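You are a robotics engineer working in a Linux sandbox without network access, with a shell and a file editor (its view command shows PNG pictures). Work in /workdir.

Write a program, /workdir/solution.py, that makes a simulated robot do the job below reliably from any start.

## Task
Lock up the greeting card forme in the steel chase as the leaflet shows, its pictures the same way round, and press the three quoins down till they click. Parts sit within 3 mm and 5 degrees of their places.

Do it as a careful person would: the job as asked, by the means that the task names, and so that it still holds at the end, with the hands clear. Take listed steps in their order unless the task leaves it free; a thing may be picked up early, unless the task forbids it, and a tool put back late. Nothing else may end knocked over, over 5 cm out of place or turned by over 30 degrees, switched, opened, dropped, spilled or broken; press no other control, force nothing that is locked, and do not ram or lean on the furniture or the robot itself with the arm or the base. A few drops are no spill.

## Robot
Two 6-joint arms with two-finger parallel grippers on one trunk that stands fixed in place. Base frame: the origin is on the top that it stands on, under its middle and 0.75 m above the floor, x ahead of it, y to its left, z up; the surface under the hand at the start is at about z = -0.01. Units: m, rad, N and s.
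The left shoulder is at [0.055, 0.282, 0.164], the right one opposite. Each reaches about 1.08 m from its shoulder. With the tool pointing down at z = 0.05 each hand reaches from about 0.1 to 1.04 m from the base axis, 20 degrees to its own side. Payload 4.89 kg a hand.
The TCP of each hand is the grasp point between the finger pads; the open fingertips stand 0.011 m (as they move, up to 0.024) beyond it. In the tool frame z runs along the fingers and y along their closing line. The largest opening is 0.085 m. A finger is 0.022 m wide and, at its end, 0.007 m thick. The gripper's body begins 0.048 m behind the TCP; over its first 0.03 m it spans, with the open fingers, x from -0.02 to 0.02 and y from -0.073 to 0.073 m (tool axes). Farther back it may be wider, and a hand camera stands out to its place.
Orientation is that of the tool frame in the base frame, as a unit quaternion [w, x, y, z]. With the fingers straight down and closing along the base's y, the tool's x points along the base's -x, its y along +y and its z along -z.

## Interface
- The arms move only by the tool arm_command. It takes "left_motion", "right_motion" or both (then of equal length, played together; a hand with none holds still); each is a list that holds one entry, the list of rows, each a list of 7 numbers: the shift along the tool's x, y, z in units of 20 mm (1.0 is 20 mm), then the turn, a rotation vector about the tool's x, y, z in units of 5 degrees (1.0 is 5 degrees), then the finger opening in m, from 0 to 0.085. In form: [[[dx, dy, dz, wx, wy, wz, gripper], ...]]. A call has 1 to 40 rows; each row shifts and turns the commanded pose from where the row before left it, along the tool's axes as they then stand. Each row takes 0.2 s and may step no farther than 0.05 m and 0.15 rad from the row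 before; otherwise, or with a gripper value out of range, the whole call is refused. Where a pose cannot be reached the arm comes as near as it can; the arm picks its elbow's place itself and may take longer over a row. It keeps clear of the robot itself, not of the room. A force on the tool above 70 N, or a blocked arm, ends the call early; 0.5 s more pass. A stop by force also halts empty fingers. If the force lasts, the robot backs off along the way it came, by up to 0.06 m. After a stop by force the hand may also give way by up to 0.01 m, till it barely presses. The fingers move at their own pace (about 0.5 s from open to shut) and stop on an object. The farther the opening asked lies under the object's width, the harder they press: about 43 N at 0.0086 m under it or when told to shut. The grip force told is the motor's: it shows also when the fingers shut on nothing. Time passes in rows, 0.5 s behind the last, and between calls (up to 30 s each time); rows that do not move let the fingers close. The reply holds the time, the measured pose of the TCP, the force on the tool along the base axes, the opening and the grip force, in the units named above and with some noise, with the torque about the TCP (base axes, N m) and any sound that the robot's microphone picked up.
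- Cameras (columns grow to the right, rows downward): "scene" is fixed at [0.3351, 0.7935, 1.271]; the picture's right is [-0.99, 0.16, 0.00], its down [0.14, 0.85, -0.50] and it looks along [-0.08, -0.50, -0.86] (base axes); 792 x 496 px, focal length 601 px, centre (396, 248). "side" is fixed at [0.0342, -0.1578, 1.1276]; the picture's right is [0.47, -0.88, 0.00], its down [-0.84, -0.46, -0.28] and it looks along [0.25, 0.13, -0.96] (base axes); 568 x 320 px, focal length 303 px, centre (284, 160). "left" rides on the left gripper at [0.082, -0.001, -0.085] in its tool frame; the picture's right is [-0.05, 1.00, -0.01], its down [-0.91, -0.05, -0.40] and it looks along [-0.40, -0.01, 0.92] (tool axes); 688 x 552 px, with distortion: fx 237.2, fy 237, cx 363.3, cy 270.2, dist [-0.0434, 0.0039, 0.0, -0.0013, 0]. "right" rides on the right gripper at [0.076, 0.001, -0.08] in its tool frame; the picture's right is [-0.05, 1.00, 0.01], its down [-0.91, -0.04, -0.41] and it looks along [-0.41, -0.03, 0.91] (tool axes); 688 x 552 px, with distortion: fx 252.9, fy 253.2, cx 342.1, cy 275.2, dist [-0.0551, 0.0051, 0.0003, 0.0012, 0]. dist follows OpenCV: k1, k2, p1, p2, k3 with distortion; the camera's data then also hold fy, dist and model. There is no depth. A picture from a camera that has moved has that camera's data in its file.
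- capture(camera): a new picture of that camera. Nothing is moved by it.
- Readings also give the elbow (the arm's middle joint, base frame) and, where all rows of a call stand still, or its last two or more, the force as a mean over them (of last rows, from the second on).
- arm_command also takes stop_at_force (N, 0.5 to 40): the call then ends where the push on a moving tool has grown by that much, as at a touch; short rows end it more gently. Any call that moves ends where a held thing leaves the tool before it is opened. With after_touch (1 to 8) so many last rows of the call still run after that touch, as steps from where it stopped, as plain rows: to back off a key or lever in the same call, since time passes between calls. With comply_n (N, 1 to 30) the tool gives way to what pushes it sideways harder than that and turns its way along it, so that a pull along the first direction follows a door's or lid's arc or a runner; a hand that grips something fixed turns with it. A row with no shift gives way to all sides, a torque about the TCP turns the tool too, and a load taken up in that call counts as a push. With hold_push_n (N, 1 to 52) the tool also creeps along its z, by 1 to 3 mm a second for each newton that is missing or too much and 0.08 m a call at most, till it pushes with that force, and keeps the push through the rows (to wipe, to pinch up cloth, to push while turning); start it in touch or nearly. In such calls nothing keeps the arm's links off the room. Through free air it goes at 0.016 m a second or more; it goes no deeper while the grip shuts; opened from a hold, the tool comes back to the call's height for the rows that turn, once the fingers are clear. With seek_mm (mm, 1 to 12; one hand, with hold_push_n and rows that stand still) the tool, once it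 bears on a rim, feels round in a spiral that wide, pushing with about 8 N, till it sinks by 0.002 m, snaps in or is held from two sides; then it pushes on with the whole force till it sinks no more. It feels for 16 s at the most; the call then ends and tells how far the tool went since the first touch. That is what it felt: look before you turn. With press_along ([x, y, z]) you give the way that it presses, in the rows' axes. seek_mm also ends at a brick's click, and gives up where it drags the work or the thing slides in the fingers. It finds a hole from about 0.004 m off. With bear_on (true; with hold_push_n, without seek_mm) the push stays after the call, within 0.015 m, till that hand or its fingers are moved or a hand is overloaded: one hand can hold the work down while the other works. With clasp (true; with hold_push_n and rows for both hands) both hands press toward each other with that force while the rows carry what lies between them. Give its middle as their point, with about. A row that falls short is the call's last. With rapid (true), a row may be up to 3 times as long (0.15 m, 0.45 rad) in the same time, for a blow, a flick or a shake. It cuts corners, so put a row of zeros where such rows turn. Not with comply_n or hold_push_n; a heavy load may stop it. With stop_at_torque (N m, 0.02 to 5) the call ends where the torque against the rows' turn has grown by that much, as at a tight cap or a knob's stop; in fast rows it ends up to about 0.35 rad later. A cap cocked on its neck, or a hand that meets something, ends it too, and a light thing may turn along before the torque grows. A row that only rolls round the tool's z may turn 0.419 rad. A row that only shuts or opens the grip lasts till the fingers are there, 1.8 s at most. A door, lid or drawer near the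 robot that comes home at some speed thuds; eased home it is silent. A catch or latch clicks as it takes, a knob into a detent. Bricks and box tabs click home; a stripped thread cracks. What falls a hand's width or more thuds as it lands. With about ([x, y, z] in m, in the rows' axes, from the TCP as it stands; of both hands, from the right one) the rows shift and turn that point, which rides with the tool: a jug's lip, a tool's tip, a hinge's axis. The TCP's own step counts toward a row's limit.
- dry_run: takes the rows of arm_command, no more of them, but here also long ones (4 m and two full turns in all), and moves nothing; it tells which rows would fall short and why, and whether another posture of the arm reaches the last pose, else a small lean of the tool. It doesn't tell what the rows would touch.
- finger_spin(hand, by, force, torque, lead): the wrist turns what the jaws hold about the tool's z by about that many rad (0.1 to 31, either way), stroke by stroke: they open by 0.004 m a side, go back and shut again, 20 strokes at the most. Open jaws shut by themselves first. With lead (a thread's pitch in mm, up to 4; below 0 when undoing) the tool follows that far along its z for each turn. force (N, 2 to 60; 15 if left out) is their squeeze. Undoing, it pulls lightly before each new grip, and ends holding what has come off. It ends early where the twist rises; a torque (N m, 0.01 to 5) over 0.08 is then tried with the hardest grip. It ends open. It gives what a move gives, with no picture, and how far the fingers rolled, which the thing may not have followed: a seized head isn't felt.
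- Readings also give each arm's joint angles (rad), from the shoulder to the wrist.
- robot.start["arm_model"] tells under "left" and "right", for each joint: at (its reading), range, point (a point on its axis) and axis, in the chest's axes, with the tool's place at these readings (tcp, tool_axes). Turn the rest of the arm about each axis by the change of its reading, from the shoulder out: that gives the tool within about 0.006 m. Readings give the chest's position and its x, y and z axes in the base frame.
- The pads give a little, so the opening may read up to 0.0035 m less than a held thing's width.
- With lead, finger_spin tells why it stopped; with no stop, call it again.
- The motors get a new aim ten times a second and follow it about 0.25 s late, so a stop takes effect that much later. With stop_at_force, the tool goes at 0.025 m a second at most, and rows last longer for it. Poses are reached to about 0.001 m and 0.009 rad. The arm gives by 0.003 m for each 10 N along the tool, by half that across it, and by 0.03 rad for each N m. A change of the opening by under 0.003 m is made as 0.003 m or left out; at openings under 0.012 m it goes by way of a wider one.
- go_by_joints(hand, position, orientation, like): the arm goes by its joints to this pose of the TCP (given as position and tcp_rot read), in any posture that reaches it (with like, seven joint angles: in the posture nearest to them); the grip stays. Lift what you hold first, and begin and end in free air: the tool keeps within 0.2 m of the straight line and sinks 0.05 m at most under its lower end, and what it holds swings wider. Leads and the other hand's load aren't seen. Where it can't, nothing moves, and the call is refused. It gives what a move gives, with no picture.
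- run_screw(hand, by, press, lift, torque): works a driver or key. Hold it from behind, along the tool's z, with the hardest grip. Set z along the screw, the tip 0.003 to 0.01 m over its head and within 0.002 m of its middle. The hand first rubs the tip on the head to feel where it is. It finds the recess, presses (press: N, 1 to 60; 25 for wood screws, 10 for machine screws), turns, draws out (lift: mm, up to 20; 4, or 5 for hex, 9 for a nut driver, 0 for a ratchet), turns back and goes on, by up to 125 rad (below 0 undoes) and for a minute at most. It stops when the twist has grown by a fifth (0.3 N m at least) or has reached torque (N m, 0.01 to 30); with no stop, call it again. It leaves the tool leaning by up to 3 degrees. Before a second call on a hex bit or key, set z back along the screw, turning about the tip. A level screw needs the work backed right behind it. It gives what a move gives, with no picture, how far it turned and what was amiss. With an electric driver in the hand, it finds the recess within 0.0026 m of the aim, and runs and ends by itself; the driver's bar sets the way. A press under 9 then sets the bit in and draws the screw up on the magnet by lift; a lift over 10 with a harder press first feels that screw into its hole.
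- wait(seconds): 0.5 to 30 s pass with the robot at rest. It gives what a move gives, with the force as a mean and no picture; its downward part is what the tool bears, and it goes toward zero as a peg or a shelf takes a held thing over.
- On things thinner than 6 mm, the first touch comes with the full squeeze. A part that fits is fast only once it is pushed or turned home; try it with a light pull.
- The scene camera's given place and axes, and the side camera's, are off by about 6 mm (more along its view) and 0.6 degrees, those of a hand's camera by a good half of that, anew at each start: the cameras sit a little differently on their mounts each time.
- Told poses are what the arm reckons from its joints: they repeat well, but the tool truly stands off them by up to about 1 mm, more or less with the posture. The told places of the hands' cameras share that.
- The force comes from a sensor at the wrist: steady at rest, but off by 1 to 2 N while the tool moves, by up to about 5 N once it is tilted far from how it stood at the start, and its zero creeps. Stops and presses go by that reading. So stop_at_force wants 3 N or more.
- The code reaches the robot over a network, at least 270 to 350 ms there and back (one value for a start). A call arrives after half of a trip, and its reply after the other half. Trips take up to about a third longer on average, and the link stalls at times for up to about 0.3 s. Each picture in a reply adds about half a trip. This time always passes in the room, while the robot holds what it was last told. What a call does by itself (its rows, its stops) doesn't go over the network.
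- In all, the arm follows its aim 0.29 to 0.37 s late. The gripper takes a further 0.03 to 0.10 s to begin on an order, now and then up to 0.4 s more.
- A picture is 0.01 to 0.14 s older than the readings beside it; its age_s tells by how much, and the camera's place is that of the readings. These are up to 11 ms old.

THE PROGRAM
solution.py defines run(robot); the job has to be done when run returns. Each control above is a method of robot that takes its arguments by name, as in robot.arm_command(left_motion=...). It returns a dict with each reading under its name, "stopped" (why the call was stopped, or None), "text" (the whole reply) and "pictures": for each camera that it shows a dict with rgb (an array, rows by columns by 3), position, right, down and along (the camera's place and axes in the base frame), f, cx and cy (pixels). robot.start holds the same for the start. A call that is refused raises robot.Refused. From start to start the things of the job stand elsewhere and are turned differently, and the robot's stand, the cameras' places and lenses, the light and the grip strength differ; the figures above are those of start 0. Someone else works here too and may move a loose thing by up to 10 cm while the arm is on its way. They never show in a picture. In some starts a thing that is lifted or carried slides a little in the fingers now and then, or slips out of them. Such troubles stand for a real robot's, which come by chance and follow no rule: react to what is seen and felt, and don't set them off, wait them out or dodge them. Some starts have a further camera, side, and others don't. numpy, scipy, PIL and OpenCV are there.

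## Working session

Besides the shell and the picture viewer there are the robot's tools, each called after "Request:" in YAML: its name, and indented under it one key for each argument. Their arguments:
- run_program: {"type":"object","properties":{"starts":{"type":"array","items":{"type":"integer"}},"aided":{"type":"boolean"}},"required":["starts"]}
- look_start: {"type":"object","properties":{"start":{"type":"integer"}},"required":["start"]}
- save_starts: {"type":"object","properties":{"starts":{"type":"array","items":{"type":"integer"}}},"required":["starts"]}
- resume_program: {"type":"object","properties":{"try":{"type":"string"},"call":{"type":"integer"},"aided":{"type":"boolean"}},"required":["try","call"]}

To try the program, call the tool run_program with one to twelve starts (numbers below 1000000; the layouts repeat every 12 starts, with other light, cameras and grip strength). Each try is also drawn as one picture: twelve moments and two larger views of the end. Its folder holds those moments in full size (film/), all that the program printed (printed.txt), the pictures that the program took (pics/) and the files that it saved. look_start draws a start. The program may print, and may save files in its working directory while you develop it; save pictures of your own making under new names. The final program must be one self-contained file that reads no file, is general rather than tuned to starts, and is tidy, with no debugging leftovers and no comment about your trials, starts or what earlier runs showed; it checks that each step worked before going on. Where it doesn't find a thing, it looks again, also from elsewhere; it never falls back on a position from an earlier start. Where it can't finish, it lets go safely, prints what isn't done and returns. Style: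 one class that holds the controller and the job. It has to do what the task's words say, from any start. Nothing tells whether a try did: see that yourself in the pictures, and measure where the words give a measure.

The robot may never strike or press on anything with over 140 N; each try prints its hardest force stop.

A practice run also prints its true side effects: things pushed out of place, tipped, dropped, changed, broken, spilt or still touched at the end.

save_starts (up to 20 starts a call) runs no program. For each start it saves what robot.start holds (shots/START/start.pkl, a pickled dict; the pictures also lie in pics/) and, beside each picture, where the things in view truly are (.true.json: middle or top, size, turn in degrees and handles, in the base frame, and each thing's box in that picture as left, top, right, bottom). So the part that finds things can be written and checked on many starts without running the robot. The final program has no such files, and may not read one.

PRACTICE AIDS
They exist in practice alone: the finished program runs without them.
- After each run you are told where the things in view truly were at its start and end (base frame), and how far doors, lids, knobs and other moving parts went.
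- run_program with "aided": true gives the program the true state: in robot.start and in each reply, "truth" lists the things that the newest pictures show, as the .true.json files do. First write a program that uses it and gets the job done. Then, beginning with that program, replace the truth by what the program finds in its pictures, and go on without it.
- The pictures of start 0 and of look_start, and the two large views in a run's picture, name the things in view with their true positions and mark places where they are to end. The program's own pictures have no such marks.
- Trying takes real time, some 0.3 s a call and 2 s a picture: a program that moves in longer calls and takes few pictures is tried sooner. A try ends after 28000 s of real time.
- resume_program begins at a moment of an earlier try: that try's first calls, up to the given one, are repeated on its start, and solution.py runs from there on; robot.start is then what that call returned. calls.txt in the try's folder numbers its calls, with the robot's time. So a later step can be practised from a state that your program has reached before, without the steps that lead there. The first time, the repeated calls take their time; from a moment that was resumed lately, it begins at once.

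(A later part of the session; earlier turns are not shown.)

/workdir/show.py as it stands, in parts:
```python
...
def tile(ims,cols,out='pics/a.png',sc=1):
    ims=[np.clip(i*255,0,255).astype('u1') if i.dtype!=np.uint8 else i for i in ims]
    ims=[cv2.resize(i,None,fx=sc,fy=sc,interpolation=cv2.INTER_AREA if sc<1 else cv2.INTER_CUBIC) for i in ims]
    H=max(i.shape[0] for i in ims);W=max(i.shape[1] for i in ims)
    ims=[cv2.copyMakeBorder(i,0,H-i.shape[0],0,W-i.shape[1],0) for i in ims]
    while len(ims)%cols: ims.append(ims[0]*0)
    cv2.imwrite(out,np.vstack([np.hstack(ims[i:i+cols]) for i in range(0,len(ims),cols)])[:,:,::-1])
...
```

```bash
cd /workdir && cat dev/p0_head.py dev/p6_plan.py dev/p4_kinds.py
```

```text
"""Locks up the greeting card forme in the steel chase and presses the quoins home.

Lengths are in metres and angles in radians unless a name says otherwise.
"""
import itertools
from types import SimpleNamespace as Record

import cv2
import numpy as np
from scipy import ndimage
from scipy.optimize import approx_fprime, least_squares
from scipy.spatial.transform import Rotation

MM = 0.001
HANDS = ("left", "right")
OTHER = {"left": "right", "right": "left"}
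SIDE = {"left": 1.0, "right": -1.0}
OPEN = 0.085
UP = np.array([0.0, 0.0, 1.0])


# ---------------------------------------------------------------- geometry

def turn(axis, angle):
    """Rotation matrices about base axis 0, 1 or 2, for one angle or many."""
    angle = np.asarray(angle, float)
    i, j = (axis + 1) % 3, (axis + 2) % 3
    out = np.zeros(angle.shape + (3, 3))
    out[..., axis, axis] = 1
    out[..., i, i] = out[..., j, j] = np.cos(angle)
    out[..., j, i] = np.sin(angle)
    out[..., i, j] = -np.sin(angle)
    return out


def from_rotvec(vector):
    return Rotation.from_rotvec(vector).as_matrix()


def to_rotvec(matrix):
    return Rotation.from_matrix(matrix).as_rotvec()


def wrap(angle, period=2 * np.pi):
    return (angle + period / 2) % period - period / 2


def norm(vectors):
    return np.linalg.norm(vectors, axis=-1)


def tool_axes(heading, lean=0.0):
    """Tool pointing down, its camera facing along heading; lean swings the tips that way."""
    return turn(2, heading) @ turn(1, -np.asarray(lean)) @ np.diag([-1.0, 1.0, -1.0])


def tip_length(opening):
    """How far the fingertips stand beyond the TCP at this opening."""
    return np.sqrt(0.0575 ** 2 - (min(opening, OPEN) / 2 - 0.0057) ** 2) - 0.033


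# ---------------------------------------------------------------- grips
# A grip is the tool's position and axes in the frame of the part that it holds. The hand
# comes down to it from straight above, or else from as far aside as the grip says.

WIDEST = 0.072
LIFT = 0.045 * UP
STEEP = (0, -0.25, 0.25, -0.5, 0.5, -0.75, 0.75, -1.0)
SHALLOW = (6.5, 10.5, 13, 16.5, 20)
ASKEW = list(itertools.product((0, -0.4, 0.4), (0, -0.25, 0.25)))


def chase_boxes(chase):
    """The chase's four bars, its two bolted lugs and the pins that guide the quoins."""
    length, width = BED / 2
    rim = RIM_WIDTH / 2
    blocks = [((side * (length + rim), 0), (RIM_WIDTH, BED[1] + 2 * RIM_WIDTH), RIM_HEIGHT) for side in (-1, 1)]
    blocks += [((0, side * (width + rim)), (BED[0], RIM_WIDTH), RIM_HEIGHT) for side in (-1, 1)]
    blocks += [((0, side * (width + 26 * MM)), (30 * MM, 26 * MM), 5 * MM) for side in (-1, 1)]
    blocks += [((6.5 * MM - length, y * MM), (13 * MM, 3 * MM), 6 * MM) for y in (93, 35, 5, -53)]
    blocks += [((x * MM, 6.5 * MM - width), (3 * MM, 13 * MM), 6 * MM) for x in (38, -10)]
    axes = turn(2, chase.yaw)
    return [make_box(chase.centre + axes @ [*middle, (top - BED_THICKNESS) / 2] * chase.scale, axes,
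                     np.array([*size, top + BED_THICKNESS]) * chase.scale) for middle, size, top in blocks]


def ground_boxes(chase):
    """The table and the chase's bed."""
    return [make_box(chase.centre - UP * (BED_THICKNESS + 0.5), np.eye(3), [3, 3, 1]),
            make_box(chase.centre - UP * BED_THICKNESS / 2, turn(2, chase.yaw), [*BED * chase.scale, BED_THICKNESS])]


def least_distance(boxes, points):
    """Least distance of each set of points or balls from the boxes."""
    radii = points[..., 3:].sum(-1)
    least = np.ones(points.shape[:-2])
    for box in boxes:
        least = np.minimum(least, (box_distance(box, points[..., :3]) - radii).min(-1))
    return least


def corners_of(box):
    return on_box(box, SIGNS / 2)


def tool_at(part, grip):
    return part.centre + part.axes @ grip.position, part.axes @ grip.axes


def part_at(part, grip, position, axes):
    """The held part when the tool has this pose."""
    part_axes = axes @ grip.axes.T
    return make_box(position - part_axes @ grip.position, part_axes, part.size, kind=part.kind)


def standing(part):
    """The same box with its axes reordered so that the last one points up."""
    order = np.roll(np.arange(3), -1 - np.argmax(abs(part.axes[2])))
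    sign = np.sign(part.axes[2, order[2]])
    return make_box(part.centre, part.axes[:, order] * [1, sign, sign], part.size[order])


def rise_over(part):
    """The way up from a grip till the fingers are well clear of the part."""
    return LIFT + UP * max(0.0, standing(part).size[2] / 2 - 0.012)


def turns_left(part):
    """How many quarter turns between the fingers it takes to set a part upright."""
    up = np.argmax(abs(part.axes[2]))
    if up == 2:
        return 0 if part.axes[2, 2] > 0 else 2
    return 1 if part.size[1 - up] < WIDEST else 2


def make_grip(part, tips, axes, width, cost, swing=0.0):
    """A grip from the fingertips' place and the tool's axes in the frame of the standing part."""
    into_part = part.axes.T @ standing(part).axes
    return Record(position=into_part @ (tips - axes[:, 2] * tip_length(width)), axes=into_part @ axes,
                  width=width, cost=cost, swing=swing, aside=np.zeros(3))


def carrying_grips(part, leans=(0, -0.25, 0.25, -0.5, -0.75), heights_mm=(6.5, 8.5, 10.5), askew=((0, 0),),
                   inset=0.009):
    """Grips that carry a part as it lies, at least an inset from its ends.

    Askew are the twists and rolls that the jaws take out.
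    """
    grips, size = [], standing(part).size
    for quarter, lean, offset, tips, (twist, roll) in itertools.product(
            range(4), leans, np.arange(-66, 67, 6) * MM, np.array(heights_mm) * MM, askew):
        length, width = size[quarter % 2], size[1 - quarter % 2]
        if width > WIDEST or abs(offset) > max(0, length / 2 - inset) or size[2] - tips < 5 * MM:
            continue
        frame = turn(2, quarter * np.pi / 2)
        height = max(tips, size[2] - 0.025) - size[2] / 2 + 0.006 * abs(np.sin(lean))
        cost = 4 * abs(lean) + 8 * abs(twist) + 8 * abs(roll) + 50 * abs(offset) + 150 * tips + 0.2 * (width > length)
        grips.append(make_grip(part, frame @ [offset, 0, height], frame @ turn(0, roll) @ tool_axes(twist, lean),
                               width, cost))
    return grips


def sidelong_grips(part, boxes):
    """Grips that the hand comes to low down from aside, where no box lies in its way or the part's."""
    grips, box = [], standing(part)
    rim = on_box(box, waist_shares(box.size) - 0.4 * UP)
    for grip, run in itertools.product(carrying_grips(part, STEEP, (6.5,), inset=0.004), (-0.08, 0.08)):
        position, axes = tool_at(part, grip)
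        aside = run * np.cross(axes[:, 1], UP)
        points = np.vstack([rim, carried(finger_points(grip.width + 0.02), position, axes)])
        if least_distance(boxes, points + np.linspace(0.1, 0.6, 6)[:, None, None] * (LIFT + aside)).min() > MM:
            grips.append(Record(**{**vars(grip), "aside": aside}))
    return grips


def fallback_grips(part, boxes):
    """Sets of grips that get a part out of an awkward spot, the plainest first."""
    yield carrying_grips(part)
    yield sidelong_grips(part, boxes)
    yield carrying_grips(part, STEEP, SHALLOW)
    yield carrying_grips(part, STEEP, SHALLOW, ASKEW)


def turning_grips(part):
    """Slanting grips whose swing by a quarter turn brings a fallen part nearer to upright."""
    grips, size = [], standing(part).size
    for quarter, lean in itertools.product(range(4), (-0.87, 0.7, -1.0, 0.57)):
        length, width = size[quarter % 2], size[1 - quarter % 2]
        ahead = min(5 * MM, length / 2 - 0.011 * np.cos(lean) - 3 * MM) * np.sign(lean)
        down = min(5 * MM, size[2] / 2 - 0.011 * abs(np.sin(lean)) - 3 * MM)
        grips.append(make_grip(part, turn(2, quarter * np.pi / 2) @ [ahead, 0, -down],
                               tool_axes(quarter * np.pi / 2, lean), width, 10 * width, np.sign(lean) * np.pi / 2))
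    return [grip for grip in grips if grip.width < WIDEST and turns_left(swung(part, grip)) < turns_left(part)]


def swung(part, grip):
    """A part as it lies flat after the swing of a grip."""
    axes = flattened(part.axes[None])[0] @ from_rotvec(grip.swing * grip.axes[:, 1])
    return make_box(part.centre, axes, part.size, kind=part.kind)


def waist_shares(size):
    """Shares of points all round a box at half its height, a few millimetres apart."""
    corners = np.c_[CORNERS, np.zeros(4)]
    return np.vstack([np.linspace(a, b, int(norm((b - a) * size) / 0.004) + 2)
                      for a, b in zip(corners, np.roll(corners, -1, 0))])


def yaw_of(box):
    return np.arctan2(box.axes[1, 0], box.axes[0, 0])



def make_kind(name, size, hue, saturation, value, ways, picture=None, band=None):
    """A kind of part. Its size (mm) runs along the chase's axes; ways counts its like turns.

    The colour ranges are relative to the table. They hold within the band, in mm below the top.
    """
    size = np.array(size, float)
    spots, face = plan_grid(np.zeros(3), size[:2] / 2 - 1.5, 1.0), None
    if picture == "strip":
        face = np.clip(np.where(size > 30, size / 2 - 3, 4)[:2] + 0.5 - abs(spots[..., :2]), 0, 1).prod(-1)
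    elif picture:
        ink = np.float32([[".-+#".index(mark) for mark in row] for row in picture.split()]) / 3
        spots = plan_grid(np.zeros(3), np.minimum(size[:2] / 2 - 1.5, np.array(ink.shape) / [1, 2] + [0, 2]), 1.0)
        face = sample(ink, (np.array(ink.shape[::-1]) - 1) / 2 - spots[..., 1::-1] / [1, 2])
    return Record(name=name, size=size * MM, colour=np.float32([hue, saturation, value]), ways=ways,
                  face=face, spots=spots / size + UP / 2, band=0.5 - np.array(band or (0, size[2])) / size[2])


STICK = make_kind("long stick", (15.7, 167.4, 17), (22, 54), (0.25, 0.7), (0.3, 2), 2)
SIDE_STICK = make_kind("side stick", (119.6, 15.7, 17), (-12, 17), (0.2, 0.58), (0.15, 1), 2)
SPACER = make_kind("green spacer", (47.6, 15.7, 19), (125, 170), (0.3, 1), (0.1, 2), 2)
QUAD = make_kind("black quad", (23.7, 23.7, 19), (0, 360), (0, 0.25), (0, 0.4), 4)
RED_QUOIN = make_kind("red quoin", (27.5, 50, 19.2), (-14, 15), (0.42, 1), (0.4, 2.5), 2, "strip", (1.2, 19.2))
BLUE_QUOIN = make_kind("blue quoin", (40, 27.5, 19.2), (205, 235), (0.38, 1), (0.2, 2.5), 2, "strip", (1.2, 19.2))
LANTERN_DIE = make_kind("lantern die", (47.6, 35.7, 23.3), (-6, 34), (0.2, 0.8), (0.2, 3), 1, LANTERN, (0, 4))
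BIG_DIE = make_kind("big die", (47.6, 63.7, 23.3), (24, 62), (0.18, 0.8), (0.2, 3), 1, FORTUNE, (0, 4))
LONG_DIE = make_kind("long die", (23.7, 95.6, 23.3), (24, 62), (0.18, 0.8), (0.2, 3), 1, GREETING, (0, 4))
COIN_DIE = make_kind("coin die", (23.7, 23.7, 23.3), (0, 360), (0, 0.2), (0.1, 3), 4, COIN, (0, 0.5))
DIE_BODY = Record(colour=np.float32([(0, 360), (0, 0.2), (0.6, 9)]))
DIES = (LANTERN_DIE.name, BIG_DIE.name, LONG_DIE.name, COIN_DIE.name)
QUOINS = (RED_QUOIN.name, BLUE_QUOIN.name)

# The leaflet's order: each part with its middle in mm from the bed's left and top walls.
FORME = [(STICK, 84, 8),
         (LANTERN_DIE, 18, 40), (SPACER, 44, 40), (BIG_DIE, 84, 40), (SPACER, 124, 40), (LANTERN_DIE, 150, 40),
         (STICK, 84, 72),
         (QUAD, 12, 92), (LONG_DIE, 72, 92), (COIN_DIE, 132, 92), (QUAD, 156, 92),
         (STICK, 84, 112), (SIDE_STICK, 176, 60),
         (RED_QUOIN, 42, 134), (RED_QUOIN, 130, 134), (BLUE_QUOIN, 198, 60)]
KINDS = list({kind.name: kind for kind, _, _ in FORME}.values())
```

```bash
cd /workdir && cat dev/debug.py dev/traces.py dev/limit.py off.py lg.sh; cat dev/p1_kin.py
```

```text
# ---- development only
import pickle, time, traceback
LOG = []; VIEWS = []; LIMIT = 1100
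def log(*a): LOG.append(' '.join(str(x) for x in a))
def mm(v): return np.round(np.asarray(v, float) * 1000, 1).tolist()
def traced(name, after):
    old = getattr(Compositor, name)
    def new(self, *a, **k):
        t = time.process_time(); r = old(self, *a, **k)
        try: text = after(self, r, *a, **k)
        except Exception as e: text = 'logerr %r' % e
        if text: log('%4d %s %s' % (self.robot.n, self.hand[0], name), text, '(%.0fs)' % (time.process_time() - t) if time.process_time() - t > 3 else '')
        return r
    setattr(Compositor, name, new)
def loc(s, p): return mm((p - s.chase.centre) @ turn(2, s.chase.yaw)) if s.hand in s.chases else mm(p)
class Spy:
    def __init__(s, robot): s.r = robot; s.start = robot.start; s.Refused = robot.Refused; s.n = 0; s.keys = None
    def __getattr__(s, name):
        def call(**k):
            assert s.n < LIMIT and time.process_time() < 1200, 'limit'
            s.n += 1; r = getattr(s.r, name)(**k)
            s.truth = r.get('truth', [])
            if name == 'arm_command':
                s.keys = s.keys or set(r)
                extra = {q: r[q] for q in set(r) - s.keys if not any(w in q for w in ('mean', 'allow', 'stop', 'hardest'))}
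                if extra or (r['stopped'] and 'stop_at_force' not in k) or 'hold_push_n' in k or 'ound' in r['text']:
                    'row 1 (' in str(extra) or log('%4d' % s.n, 'REPLY', r['stopped'], list(extra.values()), [l for l in r['text'].split('\n') if not l.startswith(('left', 'right', 'chest', 'clock', 'stop', 'hardest', 'heard'))])
            return r
        return call
def keep(s, v):
    VIEWS.append(dict(n=s.robot.n, hand=s.hand, image=cv2.imencode('.jpg', np.uint8(v.image * 255 + .5), [1, 96, 7, 0x111111])[1], clear=cv2.imencode('.png', v.clear)[1],
                      **{k: getattr(v, k) for k in ('lens', 'dist', 'told', 'position', 'axes', 'white')}, pose=s.pose(), opening=s.reading('opening'),
                      held=s.held and (s.held.part.kind.name, s.held.part.size, vars(s.held.grip)), chase=s.chases.get(s.hand),
                      placed=[(p.kind.name, p.centre, p.axes, p.size) for p in s.placed], loose=[(p.kind.name, p.centre, p.axes, p.size) for p in s.loose], fixtures=s.fixtures, lost_at=s.lost_at, flags=[(p.trust, p.fallen, p.gauged) for p in s.loose]))
TRACES
def run(robot):
    job = Compositor(Spy(robot)); t = time.process_time()
    try: job.work()
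    except Exception: log(traceback.format_exc()); print(traceback.format_exc()[-500:])
    print('calls', job.robot.n, 'pictures', len(VIEWS), 'cpu', round(time.process_time() - t), 'clock', job.readings.get('clock'))
    open('log.txt', 'w').write('\n'.join(LOG) + '\n'); pickle.dump(VIEWS, open('views.pkl', 'wb'))
traced('snap', keep)
traced('calibrate', lambda s, r: '%s yaw %.2f scale %.4f score %.2f n %d' % (mm(s.chase.centre), np.degrees(s.chase.yaw), s.chase.scale, s.chase.score, len(r)))
traced('survey', lambda s, r: str([(p.kind.name, mm(p.centre[:2]), round(float(p.trust), 2)) for p in s.loose if p.trust < .5]) + ' n=%d fixtures %d' % (len(s.loose), len(s.fixtures)))
traced('travel', lambda s, r, *a: '' if r else 'FAILED %s got %s' % (np.round(a[0], 2), np.round(s.stance(s.hand), 2)))
traced('look_at', lambda s, r, *a: '' if r else 'FAILED %s' % mm(a[0]))
traced('look_closely', lambda s, r, p, plan: '%s %s %s score %.2f cost %.1f' % (p.kind.name, r, mm(p.centre), p.score, plan.cost))
traced('plan_move', lambda s, r, p, place: 'NONE %s' % p.kind.name if not r else '' if r.into_chase else 'REST %s turns %d swing %.1f to %s' % (p.kind.name, turns_left(p), r.grip.swing, mm(r.landing.centre)))
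traced('pick', lambda s, r, p, plan: '%s open-width %s rolled %s' % (r, mm(s.reading('opening') - plan.grip.width), p.gauged))
traced('lower', lambda s, r, l: 'LOST' if r is None else 'short %s' % mm(r))
traced('find_slot', lambda s, r, l: '%s %s' % (r, s.held and mm((s.pose()[0] - tool_at(l, s.held.grip)[0]) @ turn(2, s.chase.yaw))))
traced('push', lambda s, r, p, place, axis: '%d %s %s' % (axis, r, mm((p.centre - place.centre) @ place.axes)[:2]))
traced('measure', lambda s, r, p: '%s score %.2f sight %.2f at %s yaw %.1f' % (r, p.score, p.sight, loc(s, p.centre)[:2], np.degrees(wrap(yaw_of(p) - s.chase.yaw, 2 * np.pi / p.kind.ways))))
traced('seat', lambda s, r, p, i: '%d %s %s' % (i, r, mm(-s.misplacement(p, i)[0])))
traced('press', lambda s, r, p: str(p.clicked))
def told(p): return '%s at %s up %s e%.2f c%.2f f%.2f' % (p.kind.name, mm(p.centre), p.axes[2].round(2), p.edges, p.colour, p.face)
traced('locate', lambda s, r, views, kind, point, half, guess=None, decoys=(): ('exam ' if guess else 'WIDE ') + told(r) + ' n%d' % len(views))
traced('examine', lambda s, r, p: '' if r else 'REJECTED')
traced('plan_drag', lambda s, r, p: 'DRAG %s' % mm(r))
traced('touch_top', lambda s, r, p: str(mm(r)))
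traced('shifted', lambda s, r, t: 'SHIFTED %s' % r)
LIMIT = 230
from ds import *
import time
exec(open('dev/p6_plan.py').read());exec(compile(open('dev/p7_job.py').read(),'dev/p7_job.py','exec'))
C=pickle.load(open('chases.pkl','rb'));L=pickle.load(open('leaflets.pkl','rb'));CA=pickle.load(open('cartons.pkl','rb'));K={k.name:k for k in KINDS}
def world(s):
    st={}
    for h in HANDS:
        p,R=pose_of(h,PARKS[0]);q=Rotation.from_matrix(R).as_quat();st[h+'_position']=p;st[h+'_tcp_rot']=np.roll(q,1)
    j=Compositor(Record(start=st));j.chases={h:C[s,h] for h in HANDS};c=j.chase;j.fixtures=[L[s]]+CA[s]
    for t in truth(s):
        k=K[NAMES[t['name']]];j.loose.append(make_box([*t['centre'][:2],j.level+k.size[2]*c.scale/2],turn(2,np.radians(t['yaw']+90)),k.size*c.scale,kind=k))
    return j
def job(s):
    j=world(s);o=f'{s}: ';t0=time.time()
    for i,(k,_,_) in enumerate(FORME):
        p=[p for p in j.loose if p.kind is k][0];pl=j.place_of(i);P=j.plan_move(p,pl)
        if P is None: o+=f'\n   [{i} {k.name} NONE {p.centre.round(3)} {np.degrees(yaw_of(p)):.0f}]'
        else:
            j.hand=P.hand
            if P.cost>2.6 or not P.into_chase: o+=f' {i}{P.hand[0]}{P.cost:.1f}'+(f'p{P.park[0]}' if P.park[0]!=2 else '')+('' if P.into_chase else f' REST{P.landing.centre.round(2)}{P.grip.aside.round(2)}')
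        j.forget(p);j.placed.append(pl)
    return o+f' t={time.time()-t0:.0f}'
if __name__=='__main__':
    from multiprocessing import Pool
    for o in Pool(2).imap(job,range(12)): print(o)
#!/bin/bash
# lg.sh run pattern
grep -hE "$2" runs/$1/log.txt | sed 's/score //; s/sight //; s/, / /g; s/the commanded pose.*got//; s/the force on the tool changed by as much as was asked/touch/' | cut -c1-${3:-130}
# ---------------------------------------------------------------- arms
# A stance fixes one arm: (swing of the shoulder, reach and height of the wrist, pitch and
# roll of the tool, last joint). The right arm is treated as the mirror image of the left.

SHOULDER = np.array([0.06, 0.42, 0.164])
UPPER_ARM, FOREARM, WRIST, HAND, ASIDE = 0.425, 0.392, 0.1, 0.242, 0.134
STANCE_WEIGHT = np.array([0.5, 1.0, 1.0, 0.3, 0.3, 0.12])


def stance_of(hand, position, axes):
    """Inverse kinematics, for one tool pose or many."""
    mirror = np.array([1.0, SIDE[hand], 1.0])
    axes = axes * mirror[:, None] * mirror
    wrist = position * mirror - HAND * axes[..., 2]
    x, y = wrist[..., 0] - SHOULDER[0], wrist[..., 1] - SHOULDER[1]
    reach = np.sqrt(np.maximum(x * x + y * y - ASIDE ** 2, 0))
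    swing = wrap(np.arctan2(y, x) + np.arctan2(ASIDE, reach))
    local = turn(2, -swing) @ axes @ tool_axes(0)
    pitch = np.arctan2(local[..., 0, 2], local[..., 2, 2])
    roll = -np.arcsin(np.clip(local[..., 1, 2], -1, 1))
    rest = turn(0, -roll) @ turn(1, -pitch) @ local
    last = np.arctan2(rest[..., 1, 0], rest[..., 0, 0])
    return np.stack(np.broadcast_arrays(swing, reach, wrist[..., 2], pitch, roll, last), -1)


def pose_of(hand, stance):
    """Forward kinematics, for one stance or many."""
    swing, reach, height, pitch, roll, last = np.moveaxis(np.asarray(stance, float), -1, 0)
    plane = turn(2, swing)
    axes = plane @ turn(1, pitch) @ turn(0, roll) @ tool_axes(last)
    wrist = SHOULDER + plane[..., 0] * reach[..., None] - plane[..., 1] * ASIDE
    wrist[..., 2] = height
    mirror = np.array([1.0, SIDE[hand], 1.0])
    return (wrist + HAND * axes[..., 2]) * mirror, axes * mirror[:, None] * mirror


def chain(a, b, radius, count):
    """Balls (x, y, z, radius) in a row from a to b."""
    a, b = np.broadcast_arrays(np.asarray(a, float), np.asarray(b, float))
    centres = a[..., None, :] + (b - a)[..., None, :] * np.linspace(0, 1, count)[:, None]
    return np.concatenate([centres, np.full(centres.shape[:-1] + (1,), radius)], -1)


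MAST = np.vstack([chain([0, 0, 0.0], [0, 0, 0.05], 0.06, 3),
                  chain([-0.13, 0, 0.1], [0.045, 0, 0.1], 0.034, 8),
                  chain([0, 0, 0.12], [-0.19, 0, 0.9], 0.03, 24)])
FLANGES = np.array([[SHOULDER[0] + 0.061 * np.cos(angle), side * SHOULDER[1] + 0.061 * np.sin(angle), 0.01, 0.016]
                    for side in (-1, 1) for angle in np.radians(np.arange(0, 360, 15))])


def gripper_balls(opening):
    """Balls that cover the gripper, in the tool's frame; the last four cover the fingertips."""
    half, tip = opening / 2, tip_length(opening)
    jaw = [(0.018, -0.075, 0.028), (0.053, -0.072, 0.021), (0.036 + half / 2, tip - 0.072, 0.02),
           (half + 0.016, tip - 0.052, 0.02), (half + 0.008, tip - 0.03, 0.014), (half + 0.004, tip - 0.011, 0.011)]
    return np.vstack([chain([0, 0, -HAND - 0.045], [0, 0, -0.115], 0.042, 8),
                      [[0.078, 0, -0.097, 0.03], [0.05, 0, -0.11, 0.02], [-0.044, 0, -0.1, 0.03]],
                      [[0, side * y, z, radius] for y, z, radius in jaw for side in (-1, 1)]])


def finger_points(opening):
    """Points on the fingers' surfaces, in the tool's frame."""
    profile = ((0, 7.5), (3, 7.5), (6, 8), (7.5, 13), (11, 15), (15, 17), (20, 17), (28, 18), (36, 20))
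    return np.array([[x * MM, side * (opening / 2 + share * thickness * MM), tip_length(opening) - height * MM]
                     for height, thickness in profile for side in (-1, 1) for share in (0, 0.5, 1)
                     for x in ((-11, 11) if share == 0.5 else (-11, -5.5, 0, 5.5, 11))])


def carried(local, position, axes):
    """Points or balls of the tool's frame in the base frame, for one tool pose or many."""
    moved = position[..., None, :] + local[:, :3] @ np.swapaxes(axes, -1, -2)
    return np.concatenate([moved, np.broadcast_to(local[:, 3:], moved.shape[:-1] + (local.shape[1] - 3,))], -1)


def arm_balls(hand, stances, opening):
    """Balls that cover an arm in each stance, and whether the joints allow that stance."""
    swing, reach, height, pitch, roll, last = stances.T
    plane = turn(2, swing)
    mirror = np.array([1.0, SIDE[hand], 1.0])

    def at(ahead, aside, above):
        local = np.stack(np.broadcast_arrays(ahead, aside, above, swing)[:3], -1)
        return (SHOULDER + np.einsum("nij,nj->ni", plane, local)) * mirror

    x, z = reach - WRIST * np.cos(pitch), height - SHOULDER[2] + WRIST * np.sin(pitch)
    span = np.maximum(np.hypot(x, z), MM)
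    cosine = (UPPER_ARM ** 2 + span ** 2 - FOREARM ** 2) / (2 * UPPER_ARM * span)
    lift = np.arctan2(x, z) - np.arccos(np.clip(cosine, -1, 1))
    ex, ez = UPPER_ARM * np.sin(lift), UPPER_ARM * np.cos(lift)
    allowed = ((span > 0.135) & (span < 0.803) & (lift > -1.55) & (reach > 0.08)
               & (abs(swing) < 2.9) & (abs(last) < 3.0) & (abs(roll) < 1.15))
    position, axes = pose_of(hand, stances)
    wrist = position - HAND * axes[..., 2]
    knee = at(x, -ASIDE, z)
    return Record(
        allowed=allowed, position=position, axes=axes,
        root=np.concatenate([chain(at(0, 0, -0.16), at(0, 0, -0.13), 0.062, 2),
                             chain(at(0, 0, -0.09), at(0, 0, 0.032), 0.066, 4),
                             chain(at(0, -0.04, 0), at(0, -0.165, 0), 0.066, 4),
                             chain(at(0, -0.138, 0), at(ex, -0.138, ez), 0.054, 11)], 1),
        elbow=chain(at(ex, -0.16, ez), at(ex, -0.007, ez), 0.066, 5),
        forearm=chain(at(ex, -0.007, ez), at(x, -0.007, z), 0.044, 12),
        wrist=np.concatenate([chain(at(x, 0.025, z), knee, 0.045, 6),
                              chain(knee - 0.5 * (wrist - knee), wrist, 0.045, 6)], 1),
        hand=carried(gripper_balls(opening), position, axes))


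def all_balls(arm):
    return np.concatenate([arm.root, arm.elbow, arm.forearm, arm.wrist, arm.hand], 1)


def lowest(balls):
    return (balls[..., 2] - balls[..., 3]).min(-1)


def gap(a, b):
    """Least distance between two sets of balls, for each stance."""
    p, q = a[..., :3], b[..., :3]
    square = (p * p).sum(-1)[..., None] + (q * q).sum(-1)[..., None, :] - 2 * p @ np.swapaxes(q, -1, -2)
    return (np.sqrt(np.maximum(square, 0)) - a[..., 3:] - b[..., None, :, 3]).min((-1, -2))


def own_gap(arm):
    """Clearance of an arm from itself, the mast and the collar that the robot keeps free round each arm's foot."""
    outer = np.concatenate([arm.forearm[:, 7:], arm.wrist, arm.hand], 1)
    x, y, z, radius = np.moveaxis(outer, -1, 0)
    collar = np.hypot(np.hypot(x - SHOULDER[0], abs(y) - SHOULDER[1]) - 0.074, z - 0.051) - 0.006 - radius
    return np.minimum.reduce([gap(outer[:, 5:], arm.root), gap(outer[:, :5], arm.root[:, :10]), collar.min(1),
                              gap(arm.hand[:, 5:], arm.forearm), gap(all_balls(arm), MAST) + 0.01])


def between(a, b, step=0.012):
    count = int(np.ceil(abs((b - a) * STANCE_WEIGHT).sum() / step)) + 1
    return np.linspace(a, b, max(count, 2))


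def find_route(start, goal, is_free, rng):
    """Stances from start to goal whose straight links are free, or None."""
    def linked(a, b):
        return is_free(between(a, b, 0.08)).all() and is_free(between(a, b)).all()

    def length(route):
        return sum(norm((b - a) * STANCE_WEIGHT) for a, b in zip(route, route[1:]))

    if linked(start, goal):
        return [start, goal]
    trees = [[[start]], [[goal]]]
    routes = []
    for attempt in range(900):
        mine, theirs = trees[attempt % 2], trees[1 - attempt % 2]
        spread = np.array([0.4, 0.15, 0.12, 0.0, 0.0, 0.5]) * rng.uniform(0.3, 1.5)
        share = rng.uniform(size=6)
        share[4] = share[3]
        aim = start + (goal - start) * share + rng.normal(size=6) * spread + [0, 0, 0.06, 0, 0, 0]
        branch = min(mine, key=lambda b: norm((b[-1] - aim) * STANCE_WEIGHT))
        steps = between(branch[-1], aim)
        reached = np.argmin(np.append(is_free(steps), False))
        if reached < 4:
            continue
        branch = branch + [steps[reached - 2]]
        mine.append(branch)
        near = min(theirs, key=lambda b: norm((b[-1] - branch[-1]) * STANCE_WEIGHT))
        for other in (theirs[0], near):
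            if linked(branch[-1], other[-1]):
                routes.append((branch + other[::-1])[::1 - 2 * (attempt % 2)])
                break
        if len(routes) >= 5:
            break
    if not routes:
        return None
    route, short = min(routes, key=length), [start]
    while len(route) > 1:
        far = next(i for i in range(len(route) - 1, 0, -1) if i == 1 or linked(route[0], route[i]))
        route = route[far:]
        short.append(route[0])
    return short
```

```bash
cd /workdir && ls runs/026_start201 && ls runs/026_start201/pics | head -80 | tr '\n' ' '; echo; sed -n 60,175p runs/026_start201/calls.txt | cut -c1-170
```

```text
calls.txt
film
film.png
pics
printed.txt
solution.py
000_left.json 000_left.png 000_right.json 000_right.png 000_scene.json 000_scene.png 000_side.json 000_side.png 006_left.json 006_left.png 009_left.json 009_left.png 011_left.json 011_left.png 014_left.json 014_left.png 017_left.json 017_left.png 019_left.json 019_left.png 021_left.json 021_left.png 028_left.json 028_left.png 031_left.json 031_left.png 033_left.json 033_left.png 038_right.json 038_right.png 041_right.json 041_right.png 043_right.json 043_right.png 046_right.json 046_right.png 048_right.json 048_right.png 051_right.json 051_right.png 053_right.json 053_right.png 060_right.json 060_right.png 062_right.json 062_right.png 065_right.json 065_right.png 068_right.json 068_right.png 081_right.json 081_right.png 094_right.json 094_right.png 096_right.json 096_right.png 110_right.json 110_right.png 112_right.json 112_right.png 114_right.json 114_right.png 117_right.json 117_right.png 119_right.json 119_right.png 121_right.json 121_right.png 124_right.json 124_right.png 126_right.json 126_right.png 144_right.json 144_right.png 146_right.json 146_right.png 148_right.json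 148_right.png 150_right.json 150_right.png 
60 189.9 s arm_command
61 191.0 s arm_command
62 192.4 s arm_command
63 192.7 s capture
64 194.6 s arm_command
65 195.9 s arm_command
66 198.7 s arm_command
67 201.9 s arm_command
68 203.5 s arm_command
69 206.9 s arm_command
70 209.6 s arm_command
71 212.3 s arm_command
72 213.8 s arm_command
73 216.0 s arm_command
74 216.3 s capture
75 220.6 s arm_command
76 220.9 s capture
77 223.6 s arm_command
78 227.4 s arm_command
79 229.1 s arm_command
80 231.4 s arm_command
81 235.8 s arm_command
82 237.1 s arm_command
83 240.4 s arm_command
84 241.8 s arm_command
85 246.1 s arm_command
86 253.4 s arm_command
87 253.7 s capture
88 258.9 s arm_command
89 259.3 s capture
90 263.5 s arm_command
91 263.8 s capture
92 271.2 s arm_command
93 271.6 s capture
94 275.4 s arm_command
95 275.7 s capture
96 278.9 s arm_command
97 279.3 s capture
98 286.9 s arm_command
99 287.3 s capture
100 290.1 s arm_command
101 290.4 s capture
102 295.9 s arm_command
103 299.7 s arm_command
104 301.4 s arm_command
105 303.8 s arm_command
106 306.9 s arm_command
107 308.2 s arm_command
108 309.6 s arm_command
109 312.1 s arm_command
110 313.2 s arm_command
111 316.4 s arm_command
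112 317.7 s arm_command
113 322.5 s arm_command
114 324.0 s arm_command
115 325.2 s arm_command
116 327.9 s arm_command
117 328.3 s capture
118 329.9 s arm_command
119 330.3 s capture
120 331.9 s arm_command
121 332.3 s capture
122 336.2 s arm_command
123 336.5 s capture
124 338.6 s arm_command
125 342.3 s arm_command
126 343.8 s arm_command
127 346.2 s arm_command
128 349.4 s arm_command
129 350.7 s arm_command
130 353.2 s arm_command
131 354.5 s arm_command
132 357.6 s arm_command
133 362.4 s arm_command
134 363.9 s arm_command
135 365.1 s arm_command
136 367.8 s arm_command
137 368.1 s capture
138 369.7 s arm_command
139 370.1 s capture
140 371.6 s arm_command
141 371.9 s capture
142 375.9 s arm_command
143 376.2 s capture
144 380.4 s arm_command
145 384.1 s arm_command
146 385.7 s arm_command
147 388.0 s arm_command
148 391.2 s arm_command
149 392.5 s arm_command
150 395.0 s arm_command
151 396.1 s arm_command
152 399.1 s arm_command
153 403.9 s arm_command
154 405.4 s arm_command
155 406.5 s arm_command
156 408.3 s arm_command
157 408.6 s capture
158 410.2 s arm_command
159 410.6 s capture
160 412.2 s arm_command
161 412.5 s capture
162 414.9 s arm_command
163 415.2 s capture
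164 417.5 s arm_command
165 421.2 s arm_command
166 422.8 s arm_command
167 425.1 s arm_command
168 428.1 s arm_command
169 429.4 s arm_command
170 430.7 s arm_command
171 433.3 s arm_command
172 434.4 s arm_command
173 437.4 s arm_command
174 438.7 s arm_command
175 440.1 s arm_command
```

```bash
cd /workdir && cat show.py rv.py st.py; cat dev/p5_parts.py
```

```text
from ds import *
def tile(ims,cols,out='pics/a.png',sc=1):
    ims=[np.clip(i*255,0,255).astype('u1') if i.dtype!=np.uint8 else i for i in ims]
    ims=[cv2.resize(i,None,fx=sc,fy=sc,interpolation=cv2.INTER_AREA if sc<1 else cv2.INTER_CUBIC) for i in ims]
    H=max(i.shape[0] for i in ims);W=max(i.shape[1] for i in ims)
    ims=[cv2.copyMakeBorder(i,0,H-i.shape[0],0,W-i.shape[1],0) for i in ims]
    while len(ims)%cols: ims.append(ims[0]*0)
    cv2.imwrite(out,np.vstack([np.hstack(ims[i:i+cols]) for i in range(0,len(ims),cols)])[:,:,::-1])
def masked(v):
    i=v.image.copy();e=cv2.morphologyEx(v.clear,cv2.MORPH_GRADIENT,np.ones((2,2),'u1'));i[e>0]=(1,0,1);return i[:440]
from show import *
K={k.name:k for k in KINDS}
def views(run):
    out={}
    for d in pickle.load(open(glob.glob(f'/workdir/runs/{run}/views.pkl')[0],'rb')):
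        v=Record(**d);v.image=cv2.imdecode(v.image,1).astype('f4')/255;v.clear=cv2.imdecode(v.clear,0)
        for k in('placed','loose'): setattr(v,k,[make_box(c,a,s,kind=K[n]) for n,c,a,s in d[k]])
        if v.held: v.grip=Record(**v.held[2]);v.part=part_at(Record(kind=K[v.held[0]],size=v.held[1]),v.grip,*v.pose)
        out[v.n]=v
    return out
def crop(v,centre,r,boxes=(),px=300,text=''):
    c=project(v,centre);r=int(r*v.lens[0,0]/norm(centre-v.position));k=px/(2*r+1)
    im=v.image*(0.7+0.3*v.clear[...,None])/v.white.mean()*0.5;im=cv2.resize(cv2.getRectSubPix(np.clip(im*255,0,255).astype('u1'),(2*r+1,)*2,tuple(c)),(px,px),interpolation=cv2.INTER_CUBIC)
    for b,col in zip(boxes,itertools.cycle([(0,255,255),(255,0,255),(255,255,0)])):
        for i,u in enumerate(project(v,corners_of(b))): cv2.circle(im,tuple(((u-c)*k+px/2).astype(int)),1+i%2,col,-1)
    cv2.putText(im,f'{v.n} {text}',(2,12),0,0.42,(255,255,0));return im
from rv import *
exec(compile(open('dev/p7_job.py').read()+open('dev/p8_work.py').read(),'job','exec'))
def state(v):
    st={}
    for h in HANDS:
        p,R=pose_of(h,PARKS[0]);q=Rotation.from_matrix(R).as_quat();st[h+'_position']=p;st[h+'_tcp_rot']=np.roll(q,1)
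    j=Compositor(Record(start=st));j.hand=v.hand;j.chases={h:v.chase for h in HANDS};j.fixtures=v.fixtures;j.placed=list(v.placed);j.loose=[loose_part(p,0.6) for p in v.loose];j.lost_at=v.lost_at
    return j
def told(p): return '%s at %s up %s e%.2f c%.2f f%.2f' % (p.kind.name, (p.centre*1000).round(1), p.axes[2].round(2), p.edges, p.colour, p.face)
# ---------------------------------------------------------------- finding things
# Parts and obstacles are boxes: records with a centre, axes and a size.

LYING = np.diag([0.02, 0.02, 0, 0, 0, 0.5])[[0, 1, 5]]


def make_box(centre, axes, size, **more):
    return Record(centre=np.array(centre, float), axes=axes, size=np.array(size, float), **more)


PLATES = [make_box([SHOULDER[0], side * SHOULDER[1], -0.004], np.eye(3), [0.201, 0.193, 0.008]) for side in (-1, 1)]


def covered_depth(points):
    """How far points lie below the top of the plates that the arms are mounted on."""
    over = (abs(np.stack([points[..., 0], abs(points[..., 1])], -1) - SHOULDER[:2]) < PLATES[0].size[:2] / 2).all(-1)
    return np.maximum(0, -points[..., 2]) * over


def on_box(box, shares):
    """Base-frame points from shares of the box's size, counted from its centre."""
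    return box.centre + (shares * box.size) @ box.axes.T


def box_distance(box, points):
    """Distance of points from a box, below zero inside it."""
    flat = np.reshape(points, (-1, 3))
    beyond = abs(box.axes.T @ flat.T - (box.centre @ box.axes)[:, None]) - box.size[:, None] / 2
    distance = np.sqrt((np.maximum(beyond, 0) ** 2).sum(0)) + np.minimum(beyond.max(0), 0)
    return distance.reshape(np.shape(points)[:-1])


def free_share(boxes, eye, points):
    """What share of the way from the eye to each point is free of the boxes."""
    share = np.ones(points.shape[:-1])
    for box in boxes:
        start, sight = (eye - box.centre) @ box.axes, (points - eye) @ box.axes + 1e-12
        middle, half = -start / sight, abs(box.size / 2 / sight)
        enters, leaves = (middle - half).max(-1), (middle + half).min(-1)
        share = np.where((enters < leaves) & (leaves > 0), np.minimum(share, enters), share)
    return share


def behind(boxes, eye, points):
    """Which points one of the boxes hides from the eye."""
    return free_share(boxes, eye, points) < 0.985


def colours(view, points):
    """Hue, saturation and value at these points, with the table's grey as white."""
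    image, seen = plan_picture(view, points)
    return cv2.cvtColor(image / view.white, cv2.COLOR_RGB2HSV), seen


def likeness(kind, hsv):
    """How well colours suit a kind of part, from 0 to 1."""
    off = hsv - kind.colour.mean(1)
    off[..., 0] = wrap(off[..., 0], 360)
    return np.clip(1 - ((abs(off) - np.ptp(kind.colour, axis=1) / 2) / np.float32([8, 0.1, 0.4])).max(-1), 0, 1)


def outline(view, part):
    """Shares along a part's outline side by side, their directions, and each wall's width in pixels."""
    along = np.roll(CORNERS, -1, 0) - CORNERS
    flat = CORNERS[:, None] + along[:, None] * np.linspace(0.14, 0.86, 12)[:, None]
    top, foot = (np.c_[flat.reshape(-1, 2), np.full(48, share)] for share in part.kind.band)
    foot[:, 2] += covered_depth(on_box(part, foot)) / part.size[2]
    directions = np.repeat(np.c_[along, np.zeros(4)], 12, 0)
    facing = (np.cross(directions, UP) @ part.axes.T * (view.position - on_box(part, top))).sum(1) > 0
    width = norm(project(view, on_box(part, top)) - project(view, on_box(part, foot))) * facing
    return np.where(facing[:, None], foot, top), directions, width


def standard(values, seen, blur):
    """The seen values of a face as a unit vector, smoothed and rid of broad glare."""
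    fine, broad = (cv2.GaussianBlur(np.float64(values * seen), None, sigma)[seen]
                   / cv2.GaussianBlur(np.float64(seen), None, sigma)[seen] for sigma in (blur, 4 + 2 * blur))
    return (fine - broad) / np.hypot(norm(fine - broad), 0.015 * norm(fine) + 1e-9)


def fit_part(view, guess, blockers=(), freedom=LYING, passes=4):
    """Fits a part to its outline and picture. Rows of freedom are the shifts and turns allowed.

    The result tells how much of the part is in sight and, as a score up to 1, how well it fits.
    """
    kind = guess.kind

    def moved(values):
        twist = values @ freedom
        return make_box(guess.centre + twist[:3], from_rotvec(twist[3:]) @ guess.axes, guess.size, kind=kind)

    def visible(points):
        return in_sight(view, project(view, points)) & ~behind(blockers, view.position, points)

    def picture_errors(part):
        green = sample(view.image, project(view, on_box(part, kind.spots)))[..., 1]
        return standard(green, seen, blur) - wanted

    def edge_errors(part):
        return ((project(view, on_box(part, shares)) - found) * normals).sum(1)

    def misfit(values):
        part = moved(values)
        errors = [weights * np.arctan(edge_errors(part) / (0.4 * reach)), values]
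        return np.concatenate(errors + ([] if kind.face is None else [20 * picture_errors(part)]))

    values = np.zeros(len(freedom))
    part = moved(values)
    pixel = norm(part.centre - view.position) / view.lens[0, 0]
    for span, blur in ((7 * MM, 4.0), (4 * MM, 2.5), (2 * MM, 1.5), (MM, 1.0))[-passes:]:
        seen = visible(on_box(part, kind.spots))
        if seen.mean() < 0.15:
            return Record(**vars(part), score=0.0, sight=0.0)
        reach = max(1.5, span / pixel)
        wanted = None if kind.face is None else standard(kind.face, seen, np.hypot(blur, 0.6 * pixel / MM))
        shares, directions, width = outline(view, part)
        found, normals, strength = trace_edges(view, on_box(part, shares), directions @ part.axes.T, reach)
        open_view = visible(on_box(part, shares))
        sharp = np.clip(strength / (0.04 * view.white.mean()) - 0.5, 0, 1) * open_view
        weights = sharp * np.where(width > 0.7, 0.5, 1.0)
        values = least_squares(misfit, values, xtol=1e-3, ftol=1e-3, max_nfev=6,
                               jac=lambda v: approx_fprime(v, misfit, 0.01)).x
        part = moved(values)
    agree = sharp * (abs(edge_errors(part)) < 0.7 + 0.6 * MM / pixel + np.minimum(width, 1.5))
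    sides = (agree.reshape(4, -1).sum(1) + 0.5) / (open_view.reshape(4, -1).sum(1) + 1)
    like = likeness(kind, colours(view, on_box(part, kind.spots))[0])[seen]
    if kind.face is None:
        part.score = np.sqrt(like.mean()) * (sides.mean() + sides.min()) / 2
    else:
        match = max(0, 1 - (picture_errors(part) ** 2).sum() / 2)
        part.score = match * np.sqrt(min(1, 2 * like.mean()) * (0.4 + 0.6 * sides.mean()))
    part.sight = min(seen.mean(), open_view.mean())
    return part


def fit_near(view, guess, blockers=()):
    """The best fit of a lying part near a guess, also in turns that its outline hardly tells apart."""
    def better(best, shift, angle, passes):
        start = make_box(guess.centre + guess.axes @ shift, turn(2, angle) @ guess.axes, guess.size, kind=guess.kind)
        other = fit_part(view, start, blockers, passes=passes)
        return other if other.score > best.score + 0.02 else best

    best = fit_part(view, guess, blockers, passes=2)
    if best.sight and best.score < 0.85:
        best = better(best, np.zeros(3), 0, 4)
    guess = best
    for angle in [np.pi] if best.kind.ways == 1 else [0.5, -0.5] if best.kind is COIN_DIE else []:
        if 0.3 < best.score < 0.92:
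            best = better(best, np.zeros(3), angle, 3)
    return best


def peaks(strength, floor, count):
    spots = np.argwhere((strength == cv2.dilate(strength, np.ones((9, 9)))) & (strength > floor))
    return spots[np.argsort(-strength[tuple(spots.T)])[:count]]


def best_turn(like, spot, size, slant):
    """The shift (in cells) and turn at which a box covers the patch at a spot best, and how well."""
    radius, travel = int(norm(size) / 2 + norm(slant)) + 4, int(size.max() / 2) + 2
    patch = cv2.getRectSubPix(like, (2 * (radius + travel) + 1,) * 2, (float(spot[1]), float(spot[0])))
    best = (-1, None, None)
    for yaw in np.linspace(0, np.pi, int(12 + 0.6 * size.max()), endpoint=False):
        top = (CORNERS * size) @ turn(2, yaw)[:2, :2].T + radius
        inside = np.zeros((2 * radius + 1,) * 2, np.float32)
        cv2.fillConvexPoly(inside, cv2.convexHull(np.int32(np.r_[top, top + slant][:, ::-1] * 16)), 1, shift=4)
        ring = cv2.dilate(inside, np.ones((7, 7))) - inside
        cover = cv2.matchTemplate(patch, inside / inside.sum() - ring / ring.sum(), cv2.TM_CCORR)
        if cover.max() > best[0]:
            best = (cover.max(), np.array(np.unravel_index(cover.argmax(), cover.shape)) - travel, yaw)
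    return best


def spot_parts(view, kinds, scale, level, blockers, known=()):
    """Parts of these kinds that a view shows standing at this level, other than the known ones."""
    cell, height = 2 * MM, view.position[2] - level
    radius = min(1.3 * height, 0.5)
    grid = plan_grid(view.position + UP * (0.02 - height), (radius, radius), cell)
    hsv, usable = colours(view, grid)
    usable[usable] = ~behind(blockers, view.position, grid[usable] - (view.position - grid[usable]) * 0.02 / height)
    parts = []
    for kind in kinds:
        size = kind.size * scale
        like = likeness(kind, hsv) * usable
        if kind is COIN_DIE:
            ring = cv2.resize(kind.face, (11, 11), interpolation=cv2.INTER_AREA)
            strength = np.pad(cv2.matchTemplate(hsv[..., 2].copy(), ring, cv2.TM_CCOEFF_NORMED), 5) * like - 0.45
        else:
            blur = 0.3 * size[:2].min() / cell
            strength = cv2.GaussianBlur(like, None, blur) - cv2.GaussianBlur(like, None, 2.5 * blur)
        tried = []
        for spot in peaks(strength, 0.12, 30):
            point = grid[tuple(spot)]
            if len(tried) > 8 or any(box_distance(box, point) < 0.01 for box in [*tried, *known]):
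                continue
            slant = (view.position - point)[:2] / height * size[2] * np.ptp(kind.band)
            cover, shift, yaw = (1, np.zeros(2), 0) if kind is COIN_DIE else best_turn(
                like, spot, size[:2] / cell, slant / cell)
            sight = (point + np.r_[shift * cell, 0] - view.position) * (height - size[2]) / (height - 0.02)
            guess = make_box(view.position + sight - UP * size[2] / 2, turn(2, yaw), size, kind=kind)
            tried.append(guess)
            if cover > 0.25 and all(part.score < 0.85 or box_distance(part, guess.centre) > 0 for part in parts):
                parts.append(fit_near(view, guess, blockers))
    return parts


def find_leaflet(views, chase):
    """The leaflet on its easel beyond the chase, from the light edge at its foot, or None."""
    cell, best = 3 * MM, (0, None)
    for yaw in chase.yaw + np.radians(np.arange(-24, 25)):
        grid = plan_grid(chase.centre + turn(2, yaw) @ [0.26, 0, 0], (0.14, 0.5), cell, yaw)
        total, count = 0, 0
        for view in views:
            image, seen = plan_picture(view, grid)
            light = np.log(image.mean(-1) + 0.01)
            both = seen[3:] & seen[:-3]
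            total, count = total + np.clip(light[3:] - light[:-3], 0, 0.2) * both, count + both
        running = np.cumsum((total - 0.13 * count) / np.maximum(count, 1), 1)
        for cells in range(110, 170, 2):
            score = running[:, cells:] - running[:, :-cells]
            if score.max() > best[0]:
                row, column = np.unravel_index(score.argmax(), score.shape)
                best = (score.max(), grid[row + 1, column + cells // 2], yaw, cells * cell)
    if best[0] < 2:
        return None
    _, foot, yaw, width = best
    axes = turn(2, yaw) @ turn(1, np.radians(30))
    size = np.array([0.16, width + 0.016, 0.72 * width + 0.01])
    return make_box(foot + axes @ (size * [0.5, 0, 0.5]) - UP * BED_THICKNESS, axes, size)


def find_cartons(views, level, known):
    """Boxes round the large cardboard-coloured patches that no known thing explains."""
    cell, height = 5 * MM, 0.11
    grid = plan_grid(np.array([0.35, 0, level + 0.03]), (0.5, 0.8), cell)
    votes, count = 0, 0
    for view in views:
        hsv, seen = colours(view, grid)
        seen &= ~behind(known, view.position, grid - (view.position - grid) * 0.1)
        tan = np.uint8((likeness(STICK, hsv) > 0.7) & seen)
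        tan = cv2.morphologyEx(tan, cv2.MORPH_OPEN, np.ones((3, 3)))
        filled = np.zeros_like(tan)
        for patch in cv2.findContours(tan, cv2.RETR_EXTERNAL, cv2.CHAIN_APPROX_SIMPLE)[0]:
            if cv2.contourArea(patch) * cell ** 2 > 0.008:
                cv2.fillConvexPoly(filled, cv2.convexHull(patch), 1)
        votes, count = votes + filled * seen, count + seen
    cartons = []
    agreed = np.uint8((votes > 0.7 * count) & (votes > 1))
    for patch in cv2.findContours(agreed, cv2.RETR_EXTERNAL, cv2.CHAIN_APPROX_SIMPLE)[0]:
        middle, size, angle = cv2.minAreaRect(np.float32(grid[patch[:, 0, 1], patch[:, 0, 0], :2]))
        if min(size) > 0.06:
            cartons.append(make_box([*middle, level + height / 2], turn(2, np.radians(angle)), [*size, height]))
    return cartons
```

```bash
cd /workdir && cat > t26.py <<'E'
from show import *
fs=sorted(glob.glob('runs/026_start201/pics/*.png'))
fs=[f for f in fs if 68<=int(f.split('/')[-1][:4].strip('_'))<=175]
ims=[]
for f in fs[:20]:
    i=cv2.imread(f)[:440,:,::-1].copy();cv2.putText(i,f.split('/')[-1],(5,30),0,1,(255,255,0),2);ims.append(i)
print(len(fs));tile(ims,4,sc=0.62)
E
python t26.py
```

```text
20
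```

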